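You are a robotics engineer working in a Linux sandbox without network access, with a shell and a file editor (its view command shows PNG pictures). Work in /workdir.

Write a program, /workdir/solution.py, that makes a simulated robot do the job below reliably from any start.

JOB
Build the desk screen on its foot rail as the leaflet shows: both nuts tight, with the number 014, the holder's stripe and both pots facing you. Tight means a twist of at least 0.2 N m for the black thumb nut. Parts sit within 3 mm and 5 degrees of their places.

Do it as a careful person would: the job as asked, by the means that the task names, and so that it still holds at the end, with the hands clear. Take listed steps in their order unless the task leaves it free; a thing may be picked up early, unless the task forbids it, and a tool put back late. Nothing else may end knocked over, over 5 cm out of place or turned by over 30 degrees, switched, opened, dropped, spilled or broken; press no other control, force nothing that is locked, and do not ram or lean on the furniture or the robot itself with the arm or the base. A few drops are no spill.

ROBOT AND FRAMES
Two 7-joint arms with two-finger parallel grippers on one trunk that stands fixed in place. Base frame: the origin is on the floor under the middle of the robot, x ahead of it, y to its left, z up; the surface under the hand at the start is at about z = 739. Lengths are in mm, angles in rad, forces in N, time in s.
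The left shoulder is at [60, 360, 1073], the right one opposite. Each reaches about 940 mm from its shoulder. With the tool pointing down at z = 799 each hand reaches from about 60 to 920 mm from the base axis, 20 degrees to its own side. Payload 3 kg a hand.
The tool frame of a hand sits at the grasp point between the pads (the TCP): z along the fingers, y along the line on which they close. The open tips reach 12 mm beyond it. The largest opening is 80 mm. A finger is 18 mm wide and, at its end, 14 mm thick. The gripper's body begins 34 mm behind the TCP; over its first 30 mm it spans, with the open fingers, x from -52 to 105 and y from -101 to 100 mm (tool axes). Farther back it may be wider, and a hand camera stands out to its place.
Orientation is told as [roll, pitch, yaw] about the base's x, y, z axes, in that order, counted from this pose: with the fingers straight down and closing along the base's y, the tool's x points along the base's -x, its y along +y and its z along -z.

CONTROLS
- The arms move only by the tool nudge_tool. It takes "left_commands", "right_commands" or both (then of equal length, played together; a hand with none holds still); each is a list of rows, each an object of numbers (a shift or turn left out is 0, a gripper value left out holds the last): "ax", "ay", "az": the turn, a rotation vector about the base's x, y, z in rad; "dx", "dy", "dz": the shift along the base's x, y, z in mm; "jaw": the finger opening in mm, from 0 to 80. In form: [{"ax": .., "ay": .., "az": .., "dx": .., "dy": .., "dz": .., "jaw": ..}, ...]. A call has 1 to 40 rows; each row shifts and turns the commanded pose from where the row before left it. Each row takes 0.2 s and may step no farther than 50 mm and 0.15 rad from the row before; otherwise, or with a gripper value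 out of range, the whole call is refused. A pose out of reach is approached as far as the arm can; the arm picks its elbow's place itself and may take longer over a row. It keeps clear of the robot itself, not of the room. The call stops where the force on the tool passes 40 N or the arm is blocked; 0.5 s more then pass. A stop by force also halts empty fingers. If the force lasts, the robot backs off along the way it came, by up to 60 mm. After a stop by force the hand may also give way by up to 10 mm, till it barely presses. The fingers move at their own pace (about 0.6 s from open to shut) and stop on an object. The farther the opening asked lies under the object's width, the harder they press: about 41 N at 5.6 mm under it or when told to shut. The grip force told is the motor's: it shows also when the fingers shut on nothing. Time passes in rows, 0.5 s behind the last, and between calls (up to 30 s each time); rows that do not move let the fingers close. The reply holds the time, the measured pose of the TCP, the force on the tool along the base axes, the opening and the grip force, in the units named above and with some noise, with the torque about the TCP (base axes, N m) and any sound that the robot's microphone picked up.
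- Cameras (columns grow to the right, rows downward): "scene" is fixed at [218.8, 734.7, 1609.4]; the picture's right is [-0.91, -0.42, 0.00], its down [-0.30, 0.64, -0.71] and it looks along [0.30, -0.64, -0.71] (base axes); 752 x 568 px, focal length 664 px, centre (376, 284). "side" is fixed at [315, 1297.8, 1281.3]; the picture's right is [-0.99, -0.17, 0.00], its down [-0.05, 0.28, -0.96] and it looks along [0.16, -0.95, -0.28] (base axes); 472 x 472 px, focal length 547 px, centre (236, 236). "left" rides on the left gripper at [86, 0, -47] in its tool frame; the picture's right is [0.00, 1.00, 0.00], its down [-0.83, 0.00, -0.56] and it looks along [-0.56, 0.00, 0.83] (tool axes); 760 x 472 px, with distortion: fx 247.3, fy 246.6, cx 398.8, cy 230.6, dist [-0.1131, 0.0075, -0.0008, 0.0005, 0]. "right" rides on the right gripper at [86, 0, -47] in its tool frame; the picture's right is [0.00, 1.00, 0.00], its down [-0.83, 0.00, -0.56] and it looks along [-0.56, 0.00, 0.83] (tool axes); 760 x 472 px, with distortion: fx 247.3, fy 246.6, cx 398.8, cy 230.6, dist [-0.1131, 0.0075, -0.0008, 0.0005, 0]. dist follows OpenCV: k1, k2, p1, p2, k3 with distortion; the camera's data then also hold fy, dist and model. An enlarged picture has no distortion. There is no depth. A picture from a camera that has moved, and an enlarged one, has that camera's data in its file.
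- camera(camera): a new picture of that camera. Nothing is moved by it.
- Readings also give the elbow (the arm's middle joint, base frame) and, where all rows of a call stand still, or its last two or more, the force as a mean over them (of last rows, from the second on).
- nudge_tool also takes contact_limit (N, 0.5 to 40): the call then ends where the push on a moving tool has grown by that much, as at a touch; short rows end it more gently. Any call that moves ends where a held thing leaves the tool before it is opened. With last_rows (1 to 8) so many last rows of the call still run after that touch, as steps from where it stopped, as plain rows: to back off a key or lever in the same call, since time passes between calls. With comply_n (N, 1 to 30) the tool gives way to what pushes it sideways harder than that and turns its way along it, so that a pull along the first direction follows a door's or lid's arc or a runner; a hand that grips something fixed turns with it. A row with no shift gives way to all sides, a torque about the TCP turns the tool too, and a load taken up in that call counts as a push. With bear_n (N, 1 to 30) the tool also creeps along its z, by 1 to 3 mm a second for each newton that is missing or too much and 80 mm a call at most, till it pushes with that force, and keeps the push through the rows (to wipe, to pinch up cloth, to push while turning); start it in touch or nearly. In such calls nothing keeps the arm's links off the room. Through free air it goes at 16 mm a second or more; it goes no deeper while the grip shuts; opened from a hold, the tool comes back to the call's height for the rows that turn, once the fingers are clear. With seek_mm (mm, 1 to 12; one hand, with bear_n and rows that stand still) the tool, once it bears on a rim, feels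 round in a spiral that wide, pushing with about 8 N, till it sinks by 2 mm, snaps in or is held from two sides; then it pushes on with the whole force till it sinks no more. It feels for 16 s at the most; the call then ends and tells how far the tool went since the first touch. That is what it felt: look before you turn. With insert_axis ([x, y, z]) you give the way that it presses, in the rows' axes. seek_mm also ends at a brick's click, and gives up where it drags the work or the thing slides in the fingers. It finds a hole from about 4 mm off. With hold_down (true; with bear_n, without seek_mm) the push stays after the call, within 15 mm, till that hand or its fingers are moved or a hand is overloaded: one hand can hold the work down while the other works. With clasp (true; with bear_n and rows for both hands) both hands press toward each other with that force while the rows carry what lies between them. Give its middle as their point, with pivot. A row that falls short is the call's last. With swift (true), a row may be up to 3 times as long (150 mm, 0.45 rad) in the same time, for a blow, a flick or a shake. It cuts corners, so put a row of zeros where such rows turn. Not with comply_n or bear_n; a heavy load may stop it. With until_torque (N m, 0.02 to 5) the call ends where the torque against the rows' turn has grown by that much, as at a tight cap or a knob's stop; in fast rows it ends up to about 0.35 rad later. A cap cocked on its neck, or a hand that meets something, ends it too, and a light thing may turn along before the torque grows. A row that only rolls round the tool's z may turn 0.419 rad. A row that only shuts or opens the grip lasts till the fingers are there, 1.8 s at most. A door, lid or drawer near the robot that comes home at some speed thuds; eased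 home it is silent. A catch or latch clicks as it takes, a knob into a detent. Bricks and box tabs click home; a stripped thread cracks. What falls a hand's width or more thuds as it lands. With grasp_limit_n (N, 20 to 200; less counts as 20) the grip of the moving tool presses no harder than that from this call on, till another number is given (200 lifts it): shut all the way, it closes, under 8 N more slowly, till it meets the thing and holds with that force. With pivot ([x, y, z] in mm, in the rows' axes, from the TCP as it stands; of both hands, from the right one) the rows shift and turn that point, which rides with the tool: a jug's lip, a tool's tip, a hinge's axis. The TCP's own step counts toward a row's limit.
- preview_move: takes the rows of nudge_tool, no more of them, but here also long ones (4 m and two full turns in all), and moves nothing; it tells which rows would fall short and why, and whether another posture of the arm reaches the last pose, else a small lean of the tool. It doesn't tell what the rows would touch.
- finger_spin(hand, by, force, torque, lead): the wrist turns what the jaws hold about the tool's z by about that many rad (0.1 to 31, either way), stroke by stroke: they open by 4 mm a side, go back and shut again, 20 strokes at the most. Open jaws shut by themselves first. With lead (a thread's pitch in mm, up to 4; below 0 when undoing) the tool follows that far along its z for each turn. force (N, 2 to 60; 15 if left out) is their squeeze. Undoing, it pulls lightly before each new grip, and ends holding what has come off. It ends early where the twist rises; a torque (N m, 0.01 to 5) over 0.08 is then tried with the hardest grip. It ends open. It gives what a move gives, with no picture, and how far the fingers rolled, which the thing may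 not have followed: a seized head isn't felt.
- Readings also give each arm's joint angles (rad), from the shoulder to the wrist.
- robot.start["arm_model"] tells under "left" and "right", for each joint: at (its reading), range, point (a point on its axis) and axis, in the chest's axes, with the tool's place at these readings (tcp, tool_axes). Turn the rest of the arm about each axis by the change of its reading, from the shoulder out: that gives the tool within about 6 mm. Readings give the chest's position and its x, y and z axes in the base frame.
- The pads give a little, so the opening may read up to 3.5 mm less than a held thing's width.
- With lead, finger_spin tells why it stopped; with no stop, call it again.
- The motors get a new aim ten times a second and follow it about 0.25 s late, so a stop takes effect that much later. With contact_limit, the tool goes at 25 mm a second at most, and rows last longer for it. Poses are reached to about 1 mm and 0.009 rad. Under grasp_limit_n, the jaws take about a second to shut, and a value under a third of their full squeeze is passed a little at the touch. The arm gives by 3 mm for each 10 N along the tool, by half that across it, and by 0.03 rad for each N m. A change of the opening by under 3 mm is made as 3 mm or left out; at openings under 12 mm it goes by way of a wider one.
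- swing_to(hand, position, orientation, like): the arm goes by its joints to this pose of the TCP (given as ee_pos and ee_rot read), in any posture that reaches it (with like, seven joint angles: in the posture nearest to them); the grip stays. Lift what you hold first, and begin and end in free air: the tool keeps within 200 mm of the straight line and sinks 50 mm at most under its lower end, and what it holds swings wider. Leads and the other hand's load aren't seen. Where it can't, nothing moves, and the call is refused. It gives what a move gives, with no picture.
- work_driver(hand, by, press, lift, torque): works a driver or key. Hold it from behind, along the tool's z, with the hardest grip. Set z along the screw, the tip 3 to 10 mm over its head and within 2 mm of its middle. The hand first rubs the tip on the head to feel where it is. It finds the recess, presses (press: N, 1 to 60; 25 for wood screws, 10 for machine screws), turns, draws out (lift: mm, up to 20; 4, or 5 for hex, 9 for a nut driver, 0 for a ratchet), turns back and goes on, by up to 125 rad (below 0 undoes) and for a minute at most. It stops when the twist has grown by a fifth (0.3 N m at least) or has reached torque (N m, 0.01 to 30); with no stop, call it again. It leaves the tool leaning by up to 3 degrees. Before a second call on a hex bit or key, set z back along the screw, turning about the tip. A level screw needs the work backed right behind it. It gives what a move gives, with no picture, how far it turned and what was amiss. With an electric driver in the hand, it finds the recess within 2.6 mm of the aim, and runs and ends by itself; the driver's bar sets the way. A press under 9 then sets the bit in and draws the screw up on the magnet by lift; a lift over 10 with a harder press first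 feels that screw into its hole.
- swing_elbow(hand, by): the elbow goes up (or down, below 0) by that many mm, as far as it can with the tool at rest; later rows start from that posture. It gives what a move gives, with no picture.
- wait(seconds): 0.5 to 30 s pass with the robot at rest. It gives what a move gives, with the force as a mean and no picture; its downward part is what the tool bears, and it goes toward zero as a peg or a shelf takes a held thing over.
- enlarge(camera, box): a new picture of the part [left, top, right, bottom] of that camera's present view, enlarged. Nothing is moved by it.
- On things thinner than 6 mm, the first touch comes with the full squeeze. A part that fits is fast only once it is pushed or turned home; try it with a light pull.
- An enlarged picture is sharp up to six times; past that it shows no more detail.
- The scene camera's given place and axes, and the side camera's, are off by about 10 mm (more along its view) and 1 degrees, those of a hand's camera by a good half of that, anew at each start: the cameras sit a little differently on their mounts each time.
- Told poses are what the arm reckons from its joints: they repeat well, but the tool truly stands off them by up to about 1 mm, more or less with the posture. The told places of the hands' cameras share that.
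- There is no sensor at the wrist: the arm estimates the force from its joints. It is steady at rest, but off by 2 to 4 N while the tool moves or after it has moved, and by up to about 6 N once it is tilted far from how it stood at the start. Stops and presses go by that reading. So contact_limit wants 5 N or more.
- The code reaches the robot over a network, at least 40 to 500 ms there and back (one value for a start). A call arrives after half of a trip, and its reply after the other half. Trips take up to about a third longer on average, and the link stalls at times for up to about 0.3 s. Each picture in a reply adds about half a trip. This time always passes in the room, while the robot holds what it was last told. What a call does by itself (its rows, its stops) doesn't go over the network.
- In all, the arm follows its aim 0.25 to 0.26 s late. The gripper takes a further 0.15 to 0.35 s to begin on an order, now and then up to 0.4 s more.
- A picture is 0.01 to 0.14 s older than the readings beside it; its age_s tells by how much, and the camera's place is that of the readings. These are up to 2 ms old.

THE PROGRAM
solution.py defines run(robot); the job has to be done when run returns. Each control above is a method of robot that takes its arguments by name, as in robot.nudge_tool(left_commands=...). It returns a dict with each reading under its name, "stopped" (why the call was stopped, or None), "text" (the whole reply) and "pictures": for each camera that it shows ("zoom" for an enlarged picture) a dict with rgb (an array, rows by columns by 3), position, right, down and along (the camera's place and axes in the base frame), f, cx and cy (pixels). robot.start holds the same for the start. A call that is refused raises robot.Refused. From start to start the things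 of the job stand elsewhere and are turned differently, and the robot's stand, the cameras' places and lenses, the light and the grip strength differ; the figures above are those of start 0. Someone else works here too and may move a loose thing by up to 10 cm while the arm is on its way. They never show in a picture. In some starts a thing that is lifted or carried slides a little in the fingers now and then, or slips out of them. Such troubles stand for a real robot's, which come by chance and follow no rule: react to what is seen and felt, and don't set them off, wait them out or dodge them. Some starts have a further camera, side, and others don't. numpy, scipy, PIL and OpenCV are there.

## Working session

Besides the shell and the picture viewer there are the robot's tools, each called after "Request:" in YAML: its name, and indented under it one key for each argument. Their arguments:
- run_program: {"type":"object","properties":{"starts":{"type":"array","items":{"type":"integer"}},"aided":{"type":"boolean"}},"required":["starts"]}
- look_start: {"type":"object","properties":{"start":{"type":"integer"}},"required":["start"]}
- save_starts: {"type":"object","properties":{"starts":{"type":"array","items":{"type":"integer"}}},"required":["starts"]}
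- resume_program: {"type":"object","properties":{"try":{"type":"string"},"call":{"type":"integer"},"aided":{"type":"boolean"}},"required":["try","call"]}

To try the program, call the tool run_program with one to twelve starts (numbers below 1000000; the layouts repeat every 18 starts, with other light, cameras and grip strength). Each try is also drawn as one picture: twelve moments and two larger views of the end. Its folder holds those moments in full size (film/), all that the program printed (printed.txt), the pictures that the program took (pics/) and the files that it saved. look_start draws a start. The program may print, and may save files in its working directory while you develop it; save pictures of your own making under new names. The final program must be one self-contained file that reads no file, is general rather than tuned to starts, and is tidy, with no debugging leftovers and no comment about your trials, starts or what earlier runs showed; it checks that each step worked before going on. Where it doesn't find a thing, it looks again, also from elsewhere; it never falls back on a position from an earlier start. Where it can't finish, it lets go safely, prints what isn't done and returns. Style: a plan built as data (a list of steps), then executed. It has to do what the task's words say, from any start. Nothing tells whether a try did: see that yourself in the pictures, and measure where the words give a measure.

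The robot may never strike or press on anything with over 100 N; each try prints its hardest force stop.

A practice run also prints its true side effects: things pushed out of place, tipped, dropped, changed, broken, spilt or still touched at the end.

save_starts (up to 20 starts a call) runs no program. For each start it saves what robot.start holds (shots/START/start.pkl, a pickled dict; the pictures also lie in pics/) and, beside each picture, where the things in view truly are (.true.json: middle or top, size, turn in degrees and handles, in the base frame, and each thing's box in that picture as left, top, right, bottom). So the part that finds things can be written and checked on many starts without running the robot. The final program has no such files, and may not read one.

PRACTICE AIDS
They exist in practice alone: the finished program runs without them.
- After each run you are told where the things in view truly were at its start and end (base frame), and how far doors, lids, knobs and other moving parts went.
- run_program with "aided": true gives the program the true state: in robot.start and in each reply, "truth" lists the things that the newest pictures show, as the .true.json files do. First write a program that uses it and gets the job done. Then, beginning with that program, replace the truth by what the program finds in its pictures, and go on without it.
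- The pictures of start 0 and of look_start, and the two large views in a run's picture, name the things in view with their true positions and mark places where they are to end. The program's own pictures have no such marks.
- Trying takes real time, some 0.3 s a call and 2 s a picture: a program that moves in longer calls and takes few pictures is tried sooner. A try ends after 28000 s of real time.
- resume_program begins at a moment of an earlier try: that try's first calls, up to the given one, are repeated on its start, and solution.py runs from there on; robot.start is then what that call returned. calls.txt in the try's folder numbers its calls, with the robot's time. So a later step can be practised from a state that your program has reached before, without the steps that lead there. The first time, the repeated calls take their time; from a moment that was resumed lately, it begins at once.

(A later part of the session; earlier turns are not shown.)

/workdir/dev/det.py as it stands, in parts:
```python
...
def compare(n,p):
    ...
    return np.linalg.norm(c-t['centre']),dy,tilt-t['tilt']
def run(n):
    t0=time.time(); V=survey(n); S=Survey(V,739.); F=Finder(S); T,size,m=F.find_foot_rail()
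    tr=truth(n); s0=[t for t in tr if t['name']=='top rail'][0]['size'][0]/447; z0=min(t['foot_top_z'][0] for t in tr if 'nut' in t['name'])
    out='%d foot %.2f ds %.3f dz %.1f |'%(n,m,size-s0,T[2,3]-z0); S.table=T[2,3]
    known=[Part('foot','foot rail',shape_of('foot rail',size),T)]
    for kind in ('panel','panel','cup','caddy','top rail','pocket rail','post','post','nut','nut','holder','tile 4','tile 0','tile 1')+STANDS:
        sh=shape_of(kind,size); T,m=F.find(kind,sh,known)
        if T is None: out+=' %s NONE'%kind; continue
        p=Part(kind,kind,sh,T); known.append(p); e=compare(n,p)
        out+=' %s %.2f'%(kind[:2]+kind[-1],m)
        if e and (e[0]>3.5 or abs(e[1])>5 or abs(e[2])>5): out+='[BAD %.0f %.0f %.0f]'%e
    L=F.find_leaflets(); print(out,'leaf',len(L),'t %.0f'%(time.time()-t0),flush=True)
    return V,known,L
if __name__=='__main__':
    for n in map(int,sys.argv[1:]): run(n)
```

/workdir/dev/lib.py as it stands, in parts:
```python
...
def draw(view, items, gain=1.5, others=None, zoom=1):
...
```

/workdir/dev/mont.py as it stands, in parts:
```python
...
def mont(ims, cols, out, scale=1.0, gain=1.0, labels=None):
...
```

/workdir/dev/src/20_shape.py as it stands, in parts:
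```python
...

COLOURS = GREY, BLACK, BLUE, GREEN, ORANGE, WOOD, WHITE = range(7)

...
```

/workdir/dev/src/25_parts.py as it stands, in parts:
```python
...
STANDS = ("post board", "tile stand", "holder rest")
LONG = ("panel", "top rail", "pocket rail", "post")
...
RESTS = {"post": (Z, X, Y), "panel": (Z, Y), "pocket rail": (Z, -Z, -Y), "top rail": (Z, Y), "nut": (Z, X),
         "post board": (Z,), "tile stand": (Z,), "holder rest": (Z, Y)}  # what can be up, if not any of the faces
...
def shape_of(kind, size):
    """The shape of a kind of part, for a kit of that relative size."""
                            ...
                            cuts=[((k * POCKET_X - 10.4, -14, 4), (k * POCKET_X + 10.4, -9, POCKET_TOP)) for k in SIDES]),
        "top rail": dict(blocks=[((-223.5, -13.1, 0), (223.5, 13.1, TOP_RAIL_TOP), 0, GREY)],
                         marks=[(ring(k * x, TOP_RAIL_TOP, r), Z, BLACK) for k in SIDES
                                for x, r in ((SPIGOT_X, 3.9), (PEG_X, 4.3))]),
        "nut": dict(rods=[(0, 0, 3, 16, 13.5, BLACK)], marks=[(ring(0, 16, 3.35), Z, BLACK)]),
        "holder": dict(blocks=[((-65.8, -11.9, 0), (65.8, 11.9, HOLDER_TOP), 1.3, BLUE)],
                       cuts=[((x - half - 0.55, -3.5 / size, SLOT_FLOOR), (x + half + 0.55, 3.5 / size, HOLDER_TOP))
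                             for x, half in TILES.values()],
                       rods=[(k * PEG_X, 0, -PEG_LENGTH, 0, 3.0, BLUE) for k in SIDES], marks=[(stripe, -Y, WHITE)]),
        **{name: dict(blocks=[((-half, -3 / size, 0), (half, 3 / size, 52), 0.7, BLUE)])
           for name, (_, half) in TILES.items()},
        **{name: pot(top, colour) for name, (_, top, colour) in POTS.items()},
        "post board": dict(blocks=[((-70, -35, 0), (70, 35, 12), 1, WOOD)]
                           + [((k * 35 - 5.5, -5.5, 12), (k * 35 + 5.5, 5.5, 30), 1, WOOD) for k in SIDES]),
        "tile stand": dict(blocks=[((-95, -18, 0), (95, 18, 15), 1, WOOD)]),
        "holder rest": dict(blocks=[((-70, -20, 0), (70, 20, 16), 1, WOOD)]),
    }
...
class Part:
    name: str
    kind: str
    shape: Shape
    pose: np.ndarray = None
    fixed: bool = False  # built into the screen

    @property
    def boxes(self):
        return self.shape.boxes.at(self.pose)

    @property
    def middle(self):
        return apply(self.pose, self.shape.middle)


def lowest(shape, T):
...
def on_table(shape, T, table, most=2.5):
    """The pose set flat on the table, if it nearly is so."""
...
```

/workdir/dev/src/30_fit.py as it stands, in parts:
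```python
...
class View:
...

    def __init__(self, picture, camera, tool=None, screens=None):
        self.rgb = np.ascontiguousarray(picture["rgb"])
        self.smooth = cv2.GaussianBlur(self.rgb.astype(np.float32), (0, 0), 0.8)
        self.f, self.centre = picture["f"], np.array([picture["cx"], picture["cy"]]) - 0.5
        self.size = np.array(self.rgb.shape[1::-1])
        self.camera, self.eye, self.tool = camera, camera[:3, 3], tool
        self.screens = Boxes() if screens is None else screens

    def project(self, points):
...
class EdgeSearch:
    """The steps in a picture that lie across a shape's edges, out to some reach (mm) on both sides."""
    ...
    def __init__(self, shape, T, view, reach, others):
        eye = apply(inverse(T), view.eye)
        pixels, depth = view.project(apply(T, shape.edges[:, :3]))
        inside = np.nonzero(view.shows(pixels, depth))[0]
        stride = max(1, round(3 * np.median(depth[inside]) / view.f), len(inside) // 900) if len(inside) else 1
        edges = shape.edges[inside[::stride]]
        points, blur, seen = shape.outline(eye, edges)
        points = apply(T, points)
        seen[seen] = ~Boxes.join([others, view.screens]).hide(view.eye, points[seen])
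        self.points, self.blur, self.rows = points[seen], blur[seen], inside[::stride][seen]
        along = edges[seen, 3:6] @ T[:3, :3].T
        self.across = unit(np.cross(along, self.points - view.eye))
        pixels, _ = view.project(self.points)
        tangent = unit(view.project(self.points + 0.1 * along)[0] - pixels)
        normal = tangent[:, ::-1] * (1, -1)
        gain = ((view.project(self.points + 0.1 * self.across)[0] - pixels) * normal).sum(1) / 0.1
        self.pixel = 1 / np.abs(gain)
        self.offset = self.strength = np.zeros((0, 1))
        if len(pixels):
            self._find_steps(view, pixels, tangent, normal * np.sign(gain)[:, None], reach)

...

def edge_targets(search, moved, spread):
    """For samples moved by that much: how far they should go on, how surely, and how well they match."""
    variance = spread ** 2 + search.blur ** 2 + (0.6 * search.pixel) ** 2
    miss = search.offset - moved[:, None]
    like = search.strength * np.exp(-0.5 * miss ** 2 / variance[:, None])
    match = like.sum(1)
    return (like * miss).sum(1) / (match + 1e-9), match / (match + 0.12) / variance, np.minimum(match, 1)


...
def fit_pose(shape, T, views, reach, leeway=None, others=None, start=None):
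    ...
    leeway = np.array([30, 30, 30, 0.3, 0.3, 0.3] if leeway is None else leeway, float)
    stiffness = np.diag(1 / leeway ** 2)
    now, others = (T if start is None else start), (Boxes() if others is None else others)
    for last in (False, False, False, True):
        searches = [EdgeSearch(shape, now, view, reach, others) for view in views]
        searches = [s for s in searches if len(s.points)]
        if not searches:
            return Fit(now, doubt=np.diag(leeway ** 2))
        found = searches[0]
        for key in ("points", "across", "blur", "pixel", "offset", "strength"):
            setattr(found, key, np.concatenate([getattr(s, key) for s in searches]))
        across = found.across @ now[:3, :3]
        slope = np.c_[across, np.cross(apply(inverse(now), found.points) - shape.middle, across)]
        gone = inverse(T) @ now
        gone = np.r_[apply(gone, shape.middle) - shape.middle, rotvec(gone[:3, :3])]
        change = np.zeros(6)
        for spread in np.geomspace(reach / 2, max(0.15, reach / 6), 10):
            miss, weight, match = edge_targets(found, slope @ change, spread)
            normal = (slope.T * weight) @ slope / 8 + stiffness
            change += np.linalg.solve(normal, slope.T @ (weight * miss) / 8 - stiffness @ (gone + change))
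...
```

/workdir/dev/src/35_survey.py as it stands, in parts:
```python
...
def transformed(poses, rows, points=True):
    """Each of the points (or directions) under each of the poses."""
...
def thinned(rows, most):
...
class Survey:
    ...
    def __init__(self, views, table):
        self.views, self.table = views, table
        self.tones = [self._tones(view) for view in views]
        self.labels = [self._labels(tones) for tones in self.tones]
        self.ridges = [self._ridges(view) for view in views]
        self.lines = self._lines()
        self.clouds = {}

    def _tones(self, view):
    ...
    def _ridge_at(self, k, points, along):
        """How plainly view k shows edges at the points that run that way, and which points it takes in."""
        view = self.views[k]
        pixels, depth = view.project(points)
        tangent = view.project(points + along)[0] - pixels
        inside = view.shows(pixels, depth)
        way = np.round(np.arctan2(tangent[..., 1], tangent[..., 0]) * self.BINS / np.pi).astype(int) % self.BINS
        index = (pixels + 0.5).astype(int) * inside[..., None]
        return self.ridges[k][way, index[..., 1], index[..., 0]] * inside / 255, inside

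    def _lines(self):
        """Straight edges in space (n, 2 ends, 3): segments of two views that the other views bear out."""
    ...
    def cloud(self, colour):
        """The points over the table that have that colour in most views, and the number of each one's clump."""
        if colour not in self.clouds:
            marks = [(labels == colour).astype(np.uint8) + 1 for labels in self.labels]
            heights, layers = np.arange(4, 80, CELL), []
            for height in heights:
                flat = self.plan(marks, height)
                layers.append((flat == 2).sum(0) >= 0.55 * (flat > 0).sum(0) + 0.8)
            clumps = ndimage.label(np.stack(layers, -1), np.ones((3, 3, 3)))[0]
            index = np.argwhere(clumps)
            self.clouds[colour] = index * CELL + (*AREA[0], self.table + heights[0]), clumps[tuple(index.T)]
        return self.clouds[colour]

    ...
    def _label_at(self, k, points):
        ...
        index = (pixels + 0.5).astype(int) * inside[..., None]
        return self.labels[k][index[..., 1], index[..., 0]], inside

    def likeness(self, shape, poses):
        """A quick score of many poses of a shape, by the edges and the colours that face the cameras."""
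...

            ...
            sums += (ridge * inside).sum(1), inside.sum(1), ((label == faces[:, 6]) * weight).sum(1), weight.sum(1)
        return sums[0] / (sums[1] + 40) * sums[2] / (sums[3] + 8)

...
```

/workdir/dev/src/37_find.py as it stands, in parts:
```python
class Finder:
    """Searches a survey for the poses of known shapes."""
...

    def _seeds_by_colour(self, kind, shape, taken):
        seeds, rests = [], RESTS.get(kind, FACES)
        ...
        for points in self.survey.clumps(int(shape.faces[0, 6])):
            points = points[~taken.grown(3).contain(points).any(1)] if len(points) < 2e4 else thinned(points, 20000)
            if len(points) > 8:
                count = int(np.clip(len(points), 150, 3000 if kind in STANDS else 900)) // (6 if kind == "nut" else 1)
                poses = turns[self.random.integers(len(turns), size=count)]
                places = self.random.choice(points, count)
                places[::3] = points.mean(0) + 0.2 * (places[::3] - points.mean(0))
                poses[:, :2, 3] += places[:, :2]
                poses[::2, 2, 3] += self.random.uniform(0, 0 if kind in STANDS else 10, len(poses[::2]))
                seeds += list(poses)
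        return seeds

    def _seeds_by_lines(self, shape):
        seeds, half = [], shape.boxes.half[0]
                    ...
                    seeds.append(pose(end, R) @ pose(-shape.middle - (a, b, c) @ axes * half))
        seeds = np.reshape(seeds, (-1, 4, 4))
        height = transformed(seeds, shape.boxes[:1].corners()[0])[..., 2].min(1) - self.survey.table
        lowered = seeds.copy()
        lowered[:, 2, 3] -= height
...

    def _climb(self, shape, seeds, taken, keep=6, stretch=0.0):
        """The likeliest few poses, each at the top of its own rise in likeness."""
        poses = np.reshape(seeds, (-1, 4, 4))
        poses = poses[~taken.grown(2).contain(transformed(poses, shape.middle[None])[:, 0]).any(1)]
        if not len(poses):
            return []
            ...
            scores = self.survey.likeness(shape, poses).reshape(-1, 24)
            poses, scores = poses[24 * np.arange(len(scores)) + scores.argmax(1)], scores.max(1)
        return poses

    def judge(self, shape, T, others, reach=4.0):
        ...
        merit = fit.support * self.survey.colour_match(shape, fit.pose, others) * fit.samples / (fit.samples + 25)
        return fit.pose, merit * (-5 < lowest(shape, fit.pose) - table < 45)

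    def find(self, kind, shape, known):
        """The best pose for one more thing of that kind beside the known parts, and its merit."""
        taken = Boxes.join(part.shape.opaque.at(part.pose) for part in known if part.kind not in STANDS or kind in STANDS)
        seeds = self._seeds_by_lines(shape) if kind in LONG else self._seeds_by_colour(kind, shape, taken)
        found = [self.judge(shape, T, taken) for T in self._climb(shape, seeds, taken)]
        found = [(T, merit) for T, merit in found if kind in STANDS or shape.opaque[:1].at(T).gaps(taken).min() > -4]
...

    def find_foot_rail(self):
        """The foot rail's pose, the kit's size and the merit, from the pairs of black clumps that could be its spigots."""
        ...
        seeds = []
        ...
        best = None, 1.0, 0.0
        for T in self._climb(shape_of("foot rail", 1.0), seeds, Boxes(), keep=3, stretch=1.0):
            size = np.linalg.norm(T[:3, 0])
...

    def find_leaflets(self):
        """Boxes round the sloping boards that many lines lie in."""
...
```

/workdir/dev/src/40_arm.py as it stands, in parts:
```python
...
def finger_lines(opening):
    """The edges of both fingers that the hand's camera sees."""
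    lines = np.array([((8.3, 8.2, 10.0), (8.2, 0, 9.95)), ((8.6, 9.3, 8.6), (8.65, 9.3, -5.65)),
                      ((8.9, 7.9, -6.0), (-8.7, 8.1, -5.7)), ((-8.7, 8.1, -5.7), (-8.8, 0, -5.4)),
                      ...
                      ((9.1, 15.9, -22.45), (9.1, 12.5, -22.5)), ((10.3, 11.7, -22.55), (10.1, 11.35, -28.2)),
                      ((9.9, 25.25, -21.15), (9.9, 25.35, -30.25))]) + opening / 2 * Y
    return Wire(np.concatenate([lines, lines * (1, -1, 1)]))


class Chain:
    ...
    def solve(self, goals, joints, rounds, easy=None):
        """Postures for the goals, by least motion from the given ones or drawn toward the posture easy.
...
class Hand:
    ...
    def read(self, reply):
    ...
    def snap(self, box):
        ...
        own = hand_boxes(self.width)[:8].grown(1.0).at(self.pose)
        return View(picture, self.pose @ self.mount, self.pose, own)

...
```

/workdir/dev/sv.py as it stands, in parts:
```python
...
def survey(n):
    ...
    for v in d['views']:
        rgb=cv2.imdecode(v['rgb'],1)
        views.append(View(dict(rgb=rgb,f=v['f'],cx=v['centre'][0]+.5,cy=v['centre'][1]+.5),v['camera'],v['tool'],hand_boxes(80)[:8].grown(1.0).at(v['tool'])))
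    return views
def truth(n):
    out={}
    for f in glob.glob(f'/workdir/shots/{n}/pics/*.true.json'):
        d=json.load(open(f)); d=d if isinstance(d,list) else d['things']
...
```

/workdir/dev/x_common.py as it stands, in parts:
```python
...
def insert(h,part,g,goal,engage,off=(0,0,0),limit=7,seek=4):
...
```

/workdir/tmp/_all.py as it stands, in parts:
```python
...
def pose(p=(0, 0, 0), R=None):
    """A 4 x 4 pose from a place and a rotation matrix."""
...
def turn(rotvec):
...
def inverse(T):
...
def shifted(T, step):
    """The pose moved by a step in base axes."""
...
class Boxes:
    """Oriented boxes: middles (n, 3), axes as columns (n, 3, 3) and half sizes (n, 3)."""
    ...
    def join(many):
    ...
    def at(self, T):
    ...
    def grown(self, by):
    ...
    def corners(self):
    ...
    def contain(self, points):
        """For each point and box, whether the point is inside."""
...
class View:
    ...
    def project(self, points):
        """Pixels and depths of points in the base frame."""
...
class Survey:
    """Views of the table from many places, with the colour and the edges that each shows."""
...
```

```bash
cd /workdir/dev; python3 - <<'P'
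import re,numpy as np
f='src/40_arm.py'; s=open(f).read()
i=s.index('    lines = np.array([((8.3'); j=s.index('+ opening / 2 * Y')
def fix(m):
    x,y,z=map(float,m.groups()); return '(%g, %g, %g)'%(round(x-0.0035*z,2),y,round(z+0.0035*x,2))
s=s[:i]+re.sub(r'\((-?[\d.]+), (-?[\d.]+), (-?[\d.]+)\)',fix,s[i:j])+s[j:]
open(f,'w').write(s)
f='sv.py'; s=open(f).read()
s=s.replace("        rgb=cv2.imdecode(v['rgb'],1)\n","        rgb=cv2.imdecode(v['rgb'],1)\n        if int(f.split('/')[-2][:3])<=22: v['camera']=v['tool']@pose(R=turn(-0.0035*Y))@inverse(v['tool'])@v['camera']\n")
s=s.replace("f'/workdir/shots/{n}/pics","f'/workdir/shots/{n%18}/pics")
open(f,'w').write(s)

f='src/20_shape.py'; s=open(f).read()
s=s.replace("COLOURS = GREY, BLACK, BLUE, GREEN, ORANGE, WOOD, WHITE = range(7)","COLOURS = GREY, WOOD, BLACK, BLUE, GREEN, ORANGE = range(6)  # white counts as grey")
open(f,'w').write(s)
f='src/25_parts.py'; s=open(f).read()
s=s.replace("(stripe, -Y, WHITE)","(stripe, -Y, GREY)")
open(f,'w').write(s)

f='src/35_survey.py'; s=open(f).read()
s=s.replace('''        self.lines = self._lines()
        self.clouds = {}
''','''        self.open = [np.ones(labels.shape, bool) for labels in self.labels]
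        self.lines, self.clouds = self._lines(), {}

    def cover(self, part):
        """Takes the pixels that show the part out of further searches."""
        colours = np.unique(part.shape.faces[:, 6])
        for view, labels, still_open in zip(self.views, self.labels, self.open):
            shade = np.zeros(labels.shape, np.uint8)
            for pixels in view.project(part.boxes.grown(2).corners())[0]:
                cv2.fillConvexPoly(shade, cv2.convexHull(np.clip(pixels, -5000, 5000).round().astype(np.int32)), 1)
            still_open &= (shade == 0) | ((labels > WOOD) & ~np.isin(labels, colours))
        self.clouds = {}
''')
s=s.replace('''        return self.ridges[k][way, index[..., 1], index[..., 0]] * inside / 255, inside
''','''        inside &= self.open[k][index[..., 1], index[..., 0]]
        return self.ridges[k][way, index[..., 1], index[..., 0]] * inside / 255, inside
''').replace('''        return self.labels[k][index[..., 1], index[..., 0]], inside
''','''        return self.labels[k][index[..., 1], index[..., 0]], inside & self.open[k][index[..., 1], index[..., 0]]
''').replace("marks = [(labels == colour).astype(np.uint8) + 1 for labels in self.labels]","marks = [((labels == colour).astype(np.uint8) + 1) * shown for labels, shown in zip(self.labels, self.open)]")
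open(f,'w').write(s)

f='src/37_find.py'; s=open(f).read()
s=s.replace('''    def _seeds_by_colour(self, kind, shape, taken):''','''    def _seeds_by_colour(self, kind, shape):''')
s=s.replace('''            points = points[~taken.grown(3).contain(points).any(1)] if len(points) < 2e4 else thinned(points, 20000)
            if len(points) > 8:
                count = int(np.clip(len(points), 150, 3000 if kind in STANDS else 900)) // (6 if kind == "nut" else 1)
                poses = turns[self.random.integers(len(turns), size=count)]
                places = self.random.choice(points, count)
                places[::3] = points.mean(0) + 0.2 * (places[::3] - points.mean(0))
                poses[:, :2, 3] += places[:, :2]
                poses[::2, 2, 3] += self.random.uniform(0, 0 if kind in STANDS else 10, len(poses[::2]))
                seeds += list(poses)
''','''            count = int(min(len(points), 1500) ** 0.5 * (4 if kind == "nut" else 15 if kind in STANDS else 40))
            poses = turns[self.random.integers(len(turns), size=count)]
            places = self.random.choice(points, count)
            places[::3] = points.mean(0) + 0.2 * (places[::3] - points.mean(0))
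            poses[:, :2, 3] += places[:, :2]
            poses[::2, 2, 3] += self.random.uniform(0, 0 if kind in STANDS else 10, len(poses[::2]))
            seeds += list(poses)
''')
s=s.replace("def _seeds_by_lines(self, shape):","def _seeds_by_lines(self, kind, shape):")
s=s.replace('''        seeds = np.reshape(seeds, (-1, 4, 4))
        height =''','''        seeds = np.reshape(seeds, (-1, 4, 4))
        seeds = seeds[(seeds[:, 2, :3] @ np.transpose(RESTS[kind])).max(1) > 0.95]
        height =''')
s=s.replace('''        poses = poses[~taken.grown(2).contain(transformed(poses, shape.middle[None])[:, 0]).any(1)]
''','').replace("def _climb(self, shape, seeds, taken, keep=6","def _climb(self, shape, seeds, keep=6").replace("seeds, Boxes(), keep=3","seeds, keep=3")
s=s.replace("scores.max(1)\n        return poses\n","scores.max(1)\n        return poses[scores >= 0.8 * scores.max()]\n")
s=s.replace("self._seeds_by_lines(shape) if kind in LONG else self._seeds_by_colour(kind, shape, taken)","self._seeds_by_lines(kind, shape) if kind in LONG else self._seeds_by_colour(kind, shape)").replace("self._climb(shape, seeds, taken)]","self._climb(shape, seeds)]")
open(f,'w').write(s)
f='src/35_survey.py'; s=open(f).read()
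s=s.replace("return sums[0] / (sums[1] + 40) * sums[2] / (sums[3] + 8)","return sums[0] / (sums[1] + 60) * sums[2] / (sums[3] + 10) * np.where(poses[:, 2, 2] > 0.8, 1, 0.88)")
open(f,'w').write(s)
f='det.py'; s=open(f).read()
s=s.replace("T)]\n    for kind","T)]; S.cover(known[0])\n    for kind").replace("known.append(p); e=compare(n,p)\n        out+=' %s %.2f'%(kind[:2]+kind[-1],m)","known.append(p); e=compare(n,p); l=S.likeness(sh,T[None])[0]; S.cover(p)\n        out+=' %s %.0f/%.0f'%(kind[:2]+kind[-1],100*m,100*l)").replace("e[0]>3.5","e[0]>4.5")
open(f,'w').write(s)
P
cat > all.sh <<'P'
#!/bin/bash
# all.sh script : runs script on layouts 0..17 on two cores
cd /workdir/dev; export OMP_NUM_THREADS=1 OPENBLAS_NUM_THREADS=1
python3 $1 ${2:-0 1 2 3 4 5 6 7 8} > ../tmp/d0.txt 2>&1 & python3 $1 ${3:-9 10 11 12 13 14 15 16 17} > ../tmp/d1.txt 2>&1; wait; cat ../tmp/d0.txt ../tmp/d1.txt
P
chmod +x all.sh; ./all.sh det.py
```

```text
0 foot 0.40 ds 0.001 dz 1.6 | pal 52/65 pal 53/62 cup 37/44 cay 30/40 tol 36/59[BAD 3 -0 5] pol 39/48 pot 45/39[BAD 18 0 0] pot 39/43 nut 50/62 nut 48/50 hor 41/31 ti4 24/25 ti0 21/19[BAD 3 5 0] ti1 24/19 pod 42/51 tid 32/52 hot 24/30[BAD 10 0 0] leaf 2 t 27
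1 foot 0.47 ds -0.007 dz 3.4 | pal 61/66 pal 67/66 cup 36/40 cay 35/36 tol 42/55 pol 45/39[BAD 4 -179 180] pot 43/46[BAD 2 6 0] pot 41/48 nut 44/58 nut 41/57[BAD 6 0 0] hor 51/34 ti4 26/22 ti0 23/21 ti1 24/22[BAD 7 5 0] pod 49/54 tid 44/61 hot 37/56 leaf 1 t 28
2 foot 0.40 ds 0.005 dz 4.8 | pal 58/56 pal 44/59 cup 35/41 cay 33/43 tol 0/60 pol 39/37[BAD 6 0 0] pot 39/43[BAD 21 -0 1] pot 22/39[BAD 493 0 92] nut 46/60 nut 42/56 hor 39/28[BAD 5 0 0] ti4 23/17 ti0 18/13[BAD 3 -5 180] ti1 21/17[BAD 3 -6 0] pod 46/57 tid 39/49[BAD 6 -0 0] hot 22/26 leaf 1 t 27
3 foot 0.54 ds -0.002 dz 0.2 | pal 69/59 pal 67/51 cup 44/45 cay 44/48 tol 52/63 pol 51/44[BAD 1 -180 180] pot 51/44[BAD 29 0 16] pot 47/44 nut 56/70 nut 54/66 hor 47/32 ti4 41/25 ti0 34/19 ti1 28/16 pod 48/60 tid 57/60 hot 35/45 leaf 1 t 27
4 foot 0.55 ds -0.001 dz 0.7 | pal 68/66 pal 72/68 cup 40/22[BAD 7 -1 180] cay 45/49 tol 50/59 pol 58/52 pot 56/39 pot 35/38[BAD 896 11 91] nut 51/60 nut 49/57 hor 61/50 ti4 35/22 ti0 29/18[BAD 0 -0 180] ti1 27/16 pod 49/53 tid 49/61 hot 28/20 leaf 1 t 29
5 foot 0.45 ds -0.001 dz 0.3 | pal 61/54 pal 55/47 cup 37/37 cay 36/39 tol 56/61 pol 53/41[BAD 1 -180 180] pot 53/45 pot 47/50[BAD 12 -1 0] nut 53/66 nut 52/62 hor 59/57 ti4 43/25 ti0 42/20[BAD 2 0 178] ti1 37/23 pod 47/58 tid 58/68 hot 32/38 leaf 1 t 30
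6 foot 0.54 ds -0.001 dz 1.7 | pal 35/40[BAD 20 0 1] pal 31/35 cup 39/45 cay 38/47 tol 46/58 pol 52/44[BAD 2 -180 180] pot 55/43[BAD 38 0 0] pot 22/41[BAD 804 0 89] nut 53/58 nut 50/45 hor 49/50 ti4 29/20[BAD 2 -1 179] ti0 29/21 ti1 27/15[BAD 2 -1 179] pod 50/56 tid 51/56 hot 37/39 leaf 1 t 27
7 foot 0.51 ds -0.000 dz -0.3 | pal 53/47 pal 50/46[BAD 35 0 0] cup 32/34 cay 35/43 tol 37/56 pol 46/47 pot 49/48 pot 43/36[BAD 1 -11 0] nut 52/68 nut 51/58[BAD 3 0 5] hor 60/52 ti4 32/32[BAD 1 0 7] ti0 31/28[BAD 3 4 6] ti1 22/15[BAD 6 2 3] pod 40/56 tid 0/56 hot 33/33 leaf 1 t 29
8 foot 0.56 ds -0.001 dz 1.0 | pal 65/66 pal 64/57 cup 50/54 cay 34/35 tol 41/63 pol 52/57 pot 52/45 pot 51/47 nut 56/66 nut 55/62 hor 52/56[BAD 1 180 0] ti4 33/19[BAD 1 0 179] ti0 28/15[BAD 1 1 178] ti1 26/16 pod 55/55 tid 42/48 hot 35/45 leaf 1 t 30
9 foot 0.57 ds -0.002 dz 0.6 | pal 64/57 pal 63/54 cup 46/52 cay 33/41 tol 53/65 pol 56/47[BAD 1 -180 180] pot 61/50 pot 52/45 nut 62/70 nut 54/62 hor 59/53 ti4 38/19 ti0 39/17[BAD 1 0 180] ti1 39/19[BAD 1 -0 179] pod 51/58 tid 49/45 hot 29/31 leaf 1 t 27
10 foot 0.56 ds -0.002 dz -1.1 | pal 56/49 pal 56/57 cup 31/36 cay 47/44[BAD 10 -1 174] tol 48/64 pol 45/48 pot 52/50 pot 47/36 nut 45/60 nut 56/58 hor 61/51[BAD 2 -180 4] ti4 27/16 ti0 31/16 ti1 30/15 pod 48/59 tid 49/61 hot 33/36 leaf 1 t 27
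11 foot 0.53 ds -0.004 dz -0.3 | pal 60/69 pal 69/66 cup 36/45 cay 29/33 tol 48/63 pol 47/52[BAD 0 -180 180] pot 49/48[BAD 13 0 0] pot 46/38 nut 48/60 nut 49/61 hor 59/38 ti4 34/25 ti0 32/18[BAD 2 1 179] ti1 28/14[BAD 2 1 179] pod 49/56 tid 53/66 hot 0/46[BAD 5 -0 5] leaf 1 t 29
12 foot 0.48 ds -0.005 dz 1.6 | pal 71/65 pal 71/61 cup 41/42 cay 38/38 tol 48/61 pol 51/46[BAD 2 180 180] pot 50/53 pot 49/42 nut 47/60 nut 46/56 hor 48/47[BAD 3 180 0] ti4 30/24 ti0 32/18[BAD 3 -2 178] ti1 29/16 pod 49/52 tid 47/63 hot 39/47 leaf 1 t 33
13 foot 0.60 ds -0.002 dz 2.7 | pal 69/56 pal 37/19[BAD 1057 86 82] cup 35/45 cay 34/45 tol 44/50 pol 59/49[BAD 2 180 180] pot 45/42 pot 44/43 nut 54/65 nut 42/58[BAD 5 0 7] hor 56/53 ti4 38/29[BAD 3 0 172] ti0 32/22[BAD 1 -1 180] ti1 24/22[BAD 10 -2 1] pod 44/60 tid 43/40 hot 31/31 leaf 1 t 30
14 foot 0.58 ds -0.001 dz 0.2 | pal 52/62 pal 27/23[BAD 787 81 86] cup 51/52 cay 47/44 tol 58/65 pol 56/45[BAD 1 -180 180] pot 52/52 pot 52/42 nut 55/61 nut 54/57 hor 62/57 ti4 40/22 ti0 36/21 ti1 35/18 pod 50/62 tid 51/69 hot 32/34 leaf 1 t 29
15 foot 0.48 ds -0.001 dz -0.6 | pal 68/49 pal 67/58 cup 36/48 cay 33/36[BAD 6 -179 89] tol 44/66 pol 42/41[BAD 1 -180 180] pot 51/46 pot 48/44 nut 54/68 nut 54/64 hor 60/52 ti4 31/20[BAD 5 0 2] ti0 28/19[BAD 6 0 0] ti1 29/17 pod 44/54 tid 44/56 hot 33/41 leaf 1 t 28
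16 foot 0.50 ds -0.009 dz 1.1 | pal 59/60 pal 18/20[BAD 735 -88 90] cup 31/42 cay 32/43 tol 42/61 pol 54/52 pot 42/54[BAD 6 0 0] pot 37/41 nut 42/56 nut 41/55 hor 50/55 ti4 31/17 ti0 30/18 ti1 28/16 pod 39/64 tid 53/57 hot 29/29[BAD 600 84 0] leaf 1 t 32
17 foot 0.38 ds -0.003 dz 2.9 | pal 40/64 pal 32/45[BAD 62 -0 0] cup 35/40 cay 24/30 tol 35/62 pol 37/59 pot 45/45 pot 40/50 nut 48/60 nut 42/55 hor 40/53 ti4 21/18 ti0 21/19 ti1 24/15[BAD 4 4 178] pod 44/52 tid 35/42 hot 23/12[BAD 456 84 89] leaf 1 t 28
```

```bash
cd /workdir/dev; python3 - <<'P'
f='src/30_fit.py'; s=open(f).read()
s=s.replace('''        self.camera, self.eye, self.tool = camera, camera[:3, 3], tool
        self.screens = Boxes() if screens is None else screens
''','''        self.camera, self.tool, self.hand = camera, tool, hand
        self.screens = Boxes() if screens is None else screens

    @property
    def eye(self):
        return self.camera[:3, 3]
''').replace("tool=None, screens=None):","tool=None, screens=None, hand=0):")
s=s.replace('''def edge_targets(search''','''def merged(searches):
    """One search with the samples of all."""
    for key in ("points", "across", "blur", "pixel", "offset", "strength"):
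        setattr(searches[0], key, np.concatenate([getattr(search, key) for search in searches]))
    return searches[0]


def edge_targets(search''').replace('''        found = searches[0]
        for key in ("points", "across", "blur", "pixel", "offset", "strength"):
            setattr(found, key, np.concatenate([getattr(s, key) for s in searches]))
''','''        found = merged(searches)
''').replace("self.points, self.blur, self.rows = points[seen], blur[seen], inside[::stride][seen]","self.points, self.blur = points[seen], blur[seen]")
s+='''

def adjust(views, parts, size):
    """Fits parts that lie flat on the table, the table's height, the kit's size and the tilt of each hand's camera
    to the views all at once. Moves the parts and the views; gives the size."""
    leeway = np.r_[10, 0.02, [0.003] * 6, [5, 5, 0.05] * len(parts)]
    gone = np.zeros(len(leeway))
    for reach in (5, 4, 3, 2):
        searches, slopes = [], []
        for k, part in enumerate(parts):
            others = Boxes.join(other.opaque for other in parts if other is not part)
            for view in views:
                search = EdgeSearch(part.shape, part.pose, view, reach, others)
                if len(search.points):
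                    across, lever = search.across, search.points - (*part.middle[:2], lowest(part.shape, part.pose))
                    slope = np.zeros((len(across), len(leeway)))
                    slope[:, :2] = np.c_[across[:, 2], (across * lever).sum(1)]
                    slope[:, 2 + 3 * view.hand:][:, :3] = np.cross(across, search.points - view.tool[:3, 3]) @ view.tool[:3, :3]
                    slope[:, 8 + 3 * k:][:, :3] = np.c_[across[:, :2], np.cross(lever, across)[:, 2]]
                    searches.append(search)
                    slopes.append(slope)
        found, slope, change = merged(searches), np.concatenate(slopes), np.zeros(len(leeway))
        for spread in np.geomspace(reach / 2, reach / 6, 8):
            miss, weight, _ = edge_targets(found, slope @ change, spread)
            change += np.linalg.solve((slope.T * weight) @ slope / 8 + np.diag(leeway ** -2),
                                      slope.T @ (weight * miss) / 8 - (gone + change) / leeway ** 2)
        gone, size = gone + change, size * (1 + change[1])
        for part, (x, y, yaw) in zip(parts, change[8:].reshape(-1, 3)):
            T, level = pose(part.middle + (x, y, 0), turn(yaw * Z) @ part.pose[:3, :3]), lowest(part.shape, part.pose)
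            part.shape = shape_of(part.kind, size)
            T = T @ pose(-part.shape.middle)
            part.pose = shifted(T, (level + change[0] - lowest(part.shape, T)) * Z)
        for view in views:
            view.camera = view.tool @ pose(R=turn(change[2 + 3 * view.hand:][:3])) @ inverse(view.tool) @ view.camera
    return size
'''
open(f,'w').write(s)
f='src/25_parts.py'; s=open(f).read()
s=s.replace('''    @property
    def middle(self):''','''    @property
    def opaque(self):
        return self.shape.opaque.at(self.pose)

    @property
    def middle(self):''')
open(f,'w').write(s)
f='sv.py'; s=open(f).read()
s=s.replace(".at(v['tool'])))",".at(v['tool']),len(views)%2))")
open(f,'w').write(s)
f='src/40_arm.py'; s=open(f).read()
s=s.replace("self.pose, own)","self.pose, own, int(self.name == \"right\"))")
open(f,'w').write(s)
f='src/37_find.py'; s=open(f).read()
s=s.replace("        return fit.pose, merit * (-5","        return fit.pose, merit * (1 if fit.pose[2, 2] > 0.8 else 0.85) * (-5").replace("part.shape.opaque.at(part.pose)","part.opaque")
open(f,'w').write(s)
P
python3 - <<'P'
f='/workdir/dev/det.py'; s=open(f).read()
i=s.index('def run(n)')
s=s[:i]+'''def run(n):
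    t0=time.time(); V=survey(n); S=Survey(V,739.); F=Finder(S); T,size,m=F.find_foot_rail()
    tr=truth(n); s0=[t for t in tr if t['name']=='top rail'][0]['size'][0]/447; z0=min(t['foot_top_z'][0] for t in tr if 'nut' in t['name'])
    known=[Part('foot','foot rail',shape_of('foot rail',size),T)]; size=adjust(V,known,size); S.table=known[0].pose[2,3]; S.cover(known[0]); out=''
    for group in (('top rail','pocket rail','nut','nut'),('cup','caddy','panel','panel','post','post','holder','tile 4','tile 0','tile 1')+STANDS):
      for kind in group:
        sh=shape_of(kind,size); T,mm=F.find(kind,sh,known)
        if T is None: out+=' %s NONE'%kind; continue
        p=Part(kind,kind,sh,T); known.append(p); e=compare(n,p); l=S.likeness(sh,T[None])[0]; S.cover(p)
        out+=' %s %.0f/%.0f'%(kind[:2]+kind[-1],100*mm,100*l)
        if e and (e[0]>4.5 or abs(e[1])>6 or abs(e[2])>6): out+='[BAD %.0f %.0f %.0f]'%e
      size=adjust(V,[p for p in known if p.kind in ('foot rail','top rail','pocket rail','nut','post') and on_table(p.shape,p.pose,S.table,0.5) is not None],size); S.table=known[0].pose[2,3]; S.lines=S._lines()
    L=F.find_leaflets(); print('%d foot %.2f ds %.3f dz %.1f |'%(n,m,size-s0,S.table-z0),out,'leaf',len(L),'t %.0f'%(time.time()-t0),flush=True)
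    mont([draw(v,[(p.shape,p.pose) for p in known]) for v in V],3,f'/workdir/tmp/det{n}.png')
    return V,known,L
if __name__=='__main__':
    for n in map(int,sys.argv[1:]): run(n)
'''
open(f,'w').write(s)
P
./all.sh det.py "0 2 4 6 7" "3 13 14 16 17"
```

```text
0 foot 0.40 ds -0.002 dz 0.5 |  tol 46/62 pol 53/48 nut 55/64 nut 46/49 cup 40/43 cay 29/37[BAD 5 -178 176] pal 57/67 pal 59/63 pot 47/40[BAD 18 0 0] pot 40/44 hor 30/30[BAD 11 180 -0] ti4 34/25 ti0 27/21 ti1 29/18 pod 47/53 tid 48/57 hot 26/31[BAD 11 0 0] leaf 1 t 35
2 foot 0.40 ds 0.000 dz -0.4 |  tol 62/67 pol 52/41 nut 50/63 nut 55/60 cup 42/44 cay 41/43 pal 73/65 pal 76/64 pot 53/44 pot 44/43 hor 45/29 ti4 33/19 ti0 28/17 ti1 27/16 pod 56/63 tid 58/50 hot 28/28 leaf 1 t 33
4 foot 0.55 ds -0.000 dz -0.2 |  tol 61/63 pol 63/52 nut 57/59 nut 57/62 cup 48/28 cay 46/48 pal 72/68 pal 75/69 pot 62/45 pot 29/38[BAD 899 9 92] hor 69/47 ti4 37/23 ti0 32/20 ti1 31/18 pod 55/54 tid 58/60 hot 31/25 leaf 1 t 31
6 foot 0.54 ds -0.000 dz 0.1 |  tol 53/58 pol 55/52 nut 55/58 nut 51/46 cup 42/47 cay 43/49 pal 42/42[BAD 45 0 0] pal 39/42 pot 58/45 pot 32/40[BAD 790 1 90] hor 58/51 ti4 30/22 ti0 29/21 ti1 30/18 pod 53/55 tid 60/64 hot 39/39 leaf 1 t 31
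7 foot 0.51 ds -0.001 dz 0.1 |  tol 60/60 pol 57/46 nut 62/69 nut 56/57 cup 32/34 cay 39/42 pal 67/64 pal 72/52 pot 54/47 pot 59/40 hor 75/52 ti4 36/29 ti0 36/35[BAD 4 1 7] ti1 24/14 pod 52/58 tid 53/57 hot 24/28 leaf 1 t 34
3 foot 0.54 ds 0.001 dz -0.7 |  tol 55/65 pol 50/48 nut 58/67 nut 54/64 cup 46/45 cay 47/47 pal 65/57 pal 68/50 pot 50/48[BAD 28 1 0] pot 48/46 hor 28/27[BAD 16 -180 0] ti4 41/24 ti0 35/19 ti1 28/15 pod 52/62 tid 62/62 hot 37/49 leaf 1 t 31
13 foot 0.60 ds -0.003 dz -0.3 |  tol 49/54 pol 62/57 nut 59/66 nut 54/59 cup 43/48 cay 42/48 pal 72/56 pal 38/19[BAD 1058 86 98] pot 55/43 pot 50/45 hor 65/58 ti4 30/25 ti0 32/24 ti1 30/29[BAD 4 -0 8] pod 52/61 tid 56/55 hot 31/29 leaf 1 t 36
14 foot 0.58 ds -0.001 dz -0.9 |  tol 70/68 pol 62/49 nut 66/63 nut 54/50 cup 56/51 cay 51/46 pal 72/64 pal 26/26[BAD 754 81 89] pot 55/52 pot 59/44 hor 75/59 ti4 43/22 ti0 39/22 ti1 36/19 pod 64/62 tid 65/65 hot 25/31 leaf 1 t 32
16 foot 0.50 ds -0.002 dz -0.8 |  tol 50/68 pol 55/53 nut 45/61[BAD 3 0 11] nut 44/56 cup 36/47 cay 37/44 pal 65/59 pal 0/21[BAD 514 -88 104] pot 41/53 pot 42/44 hor 56/57 ti4 28/16 ti0 29/17 ti1 27/15 pod 55/66 tid 59/67 hot 27/29[BAD 578 83 1] leaf 1 t 32
17 foot 0.38 ds -0.001 dz -0.4 |  tol 43/67 pol 52/61 nut 51/60 nut 48/58 cup 37/40 cay 26/28 pal 64/72 pal 63/67 pot 52/43 pot 42/48 hor 52/56 ti4 28/19 ti0 25/20 ti1 28/20 pod 50/54 tid 46/51 hot 23/23[BAD 133 6 0] leaf 1 t 32
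```

```bash
cd /workdir; python3 - <<'P'
import cv2,sys; sys.path.insert(0,'dev')
from mont import mont
def cell(n,k):
    im=cv2.imread(f'tmp/det{n}.png'); return im[k//3*473:(k//3+1)*473,k%3*760:(k%3+1)*760]
L=[(13,2),(13,4),(13,6),(6,2),(6,4),(6,6),(6,1),(6,3),(6,9),(4,1),(4,9),(4,11)]
mont([cell(*l) for l in L],3,'tmp/a.png',0.68,labels=L)
P
```

```text
(no output)
```

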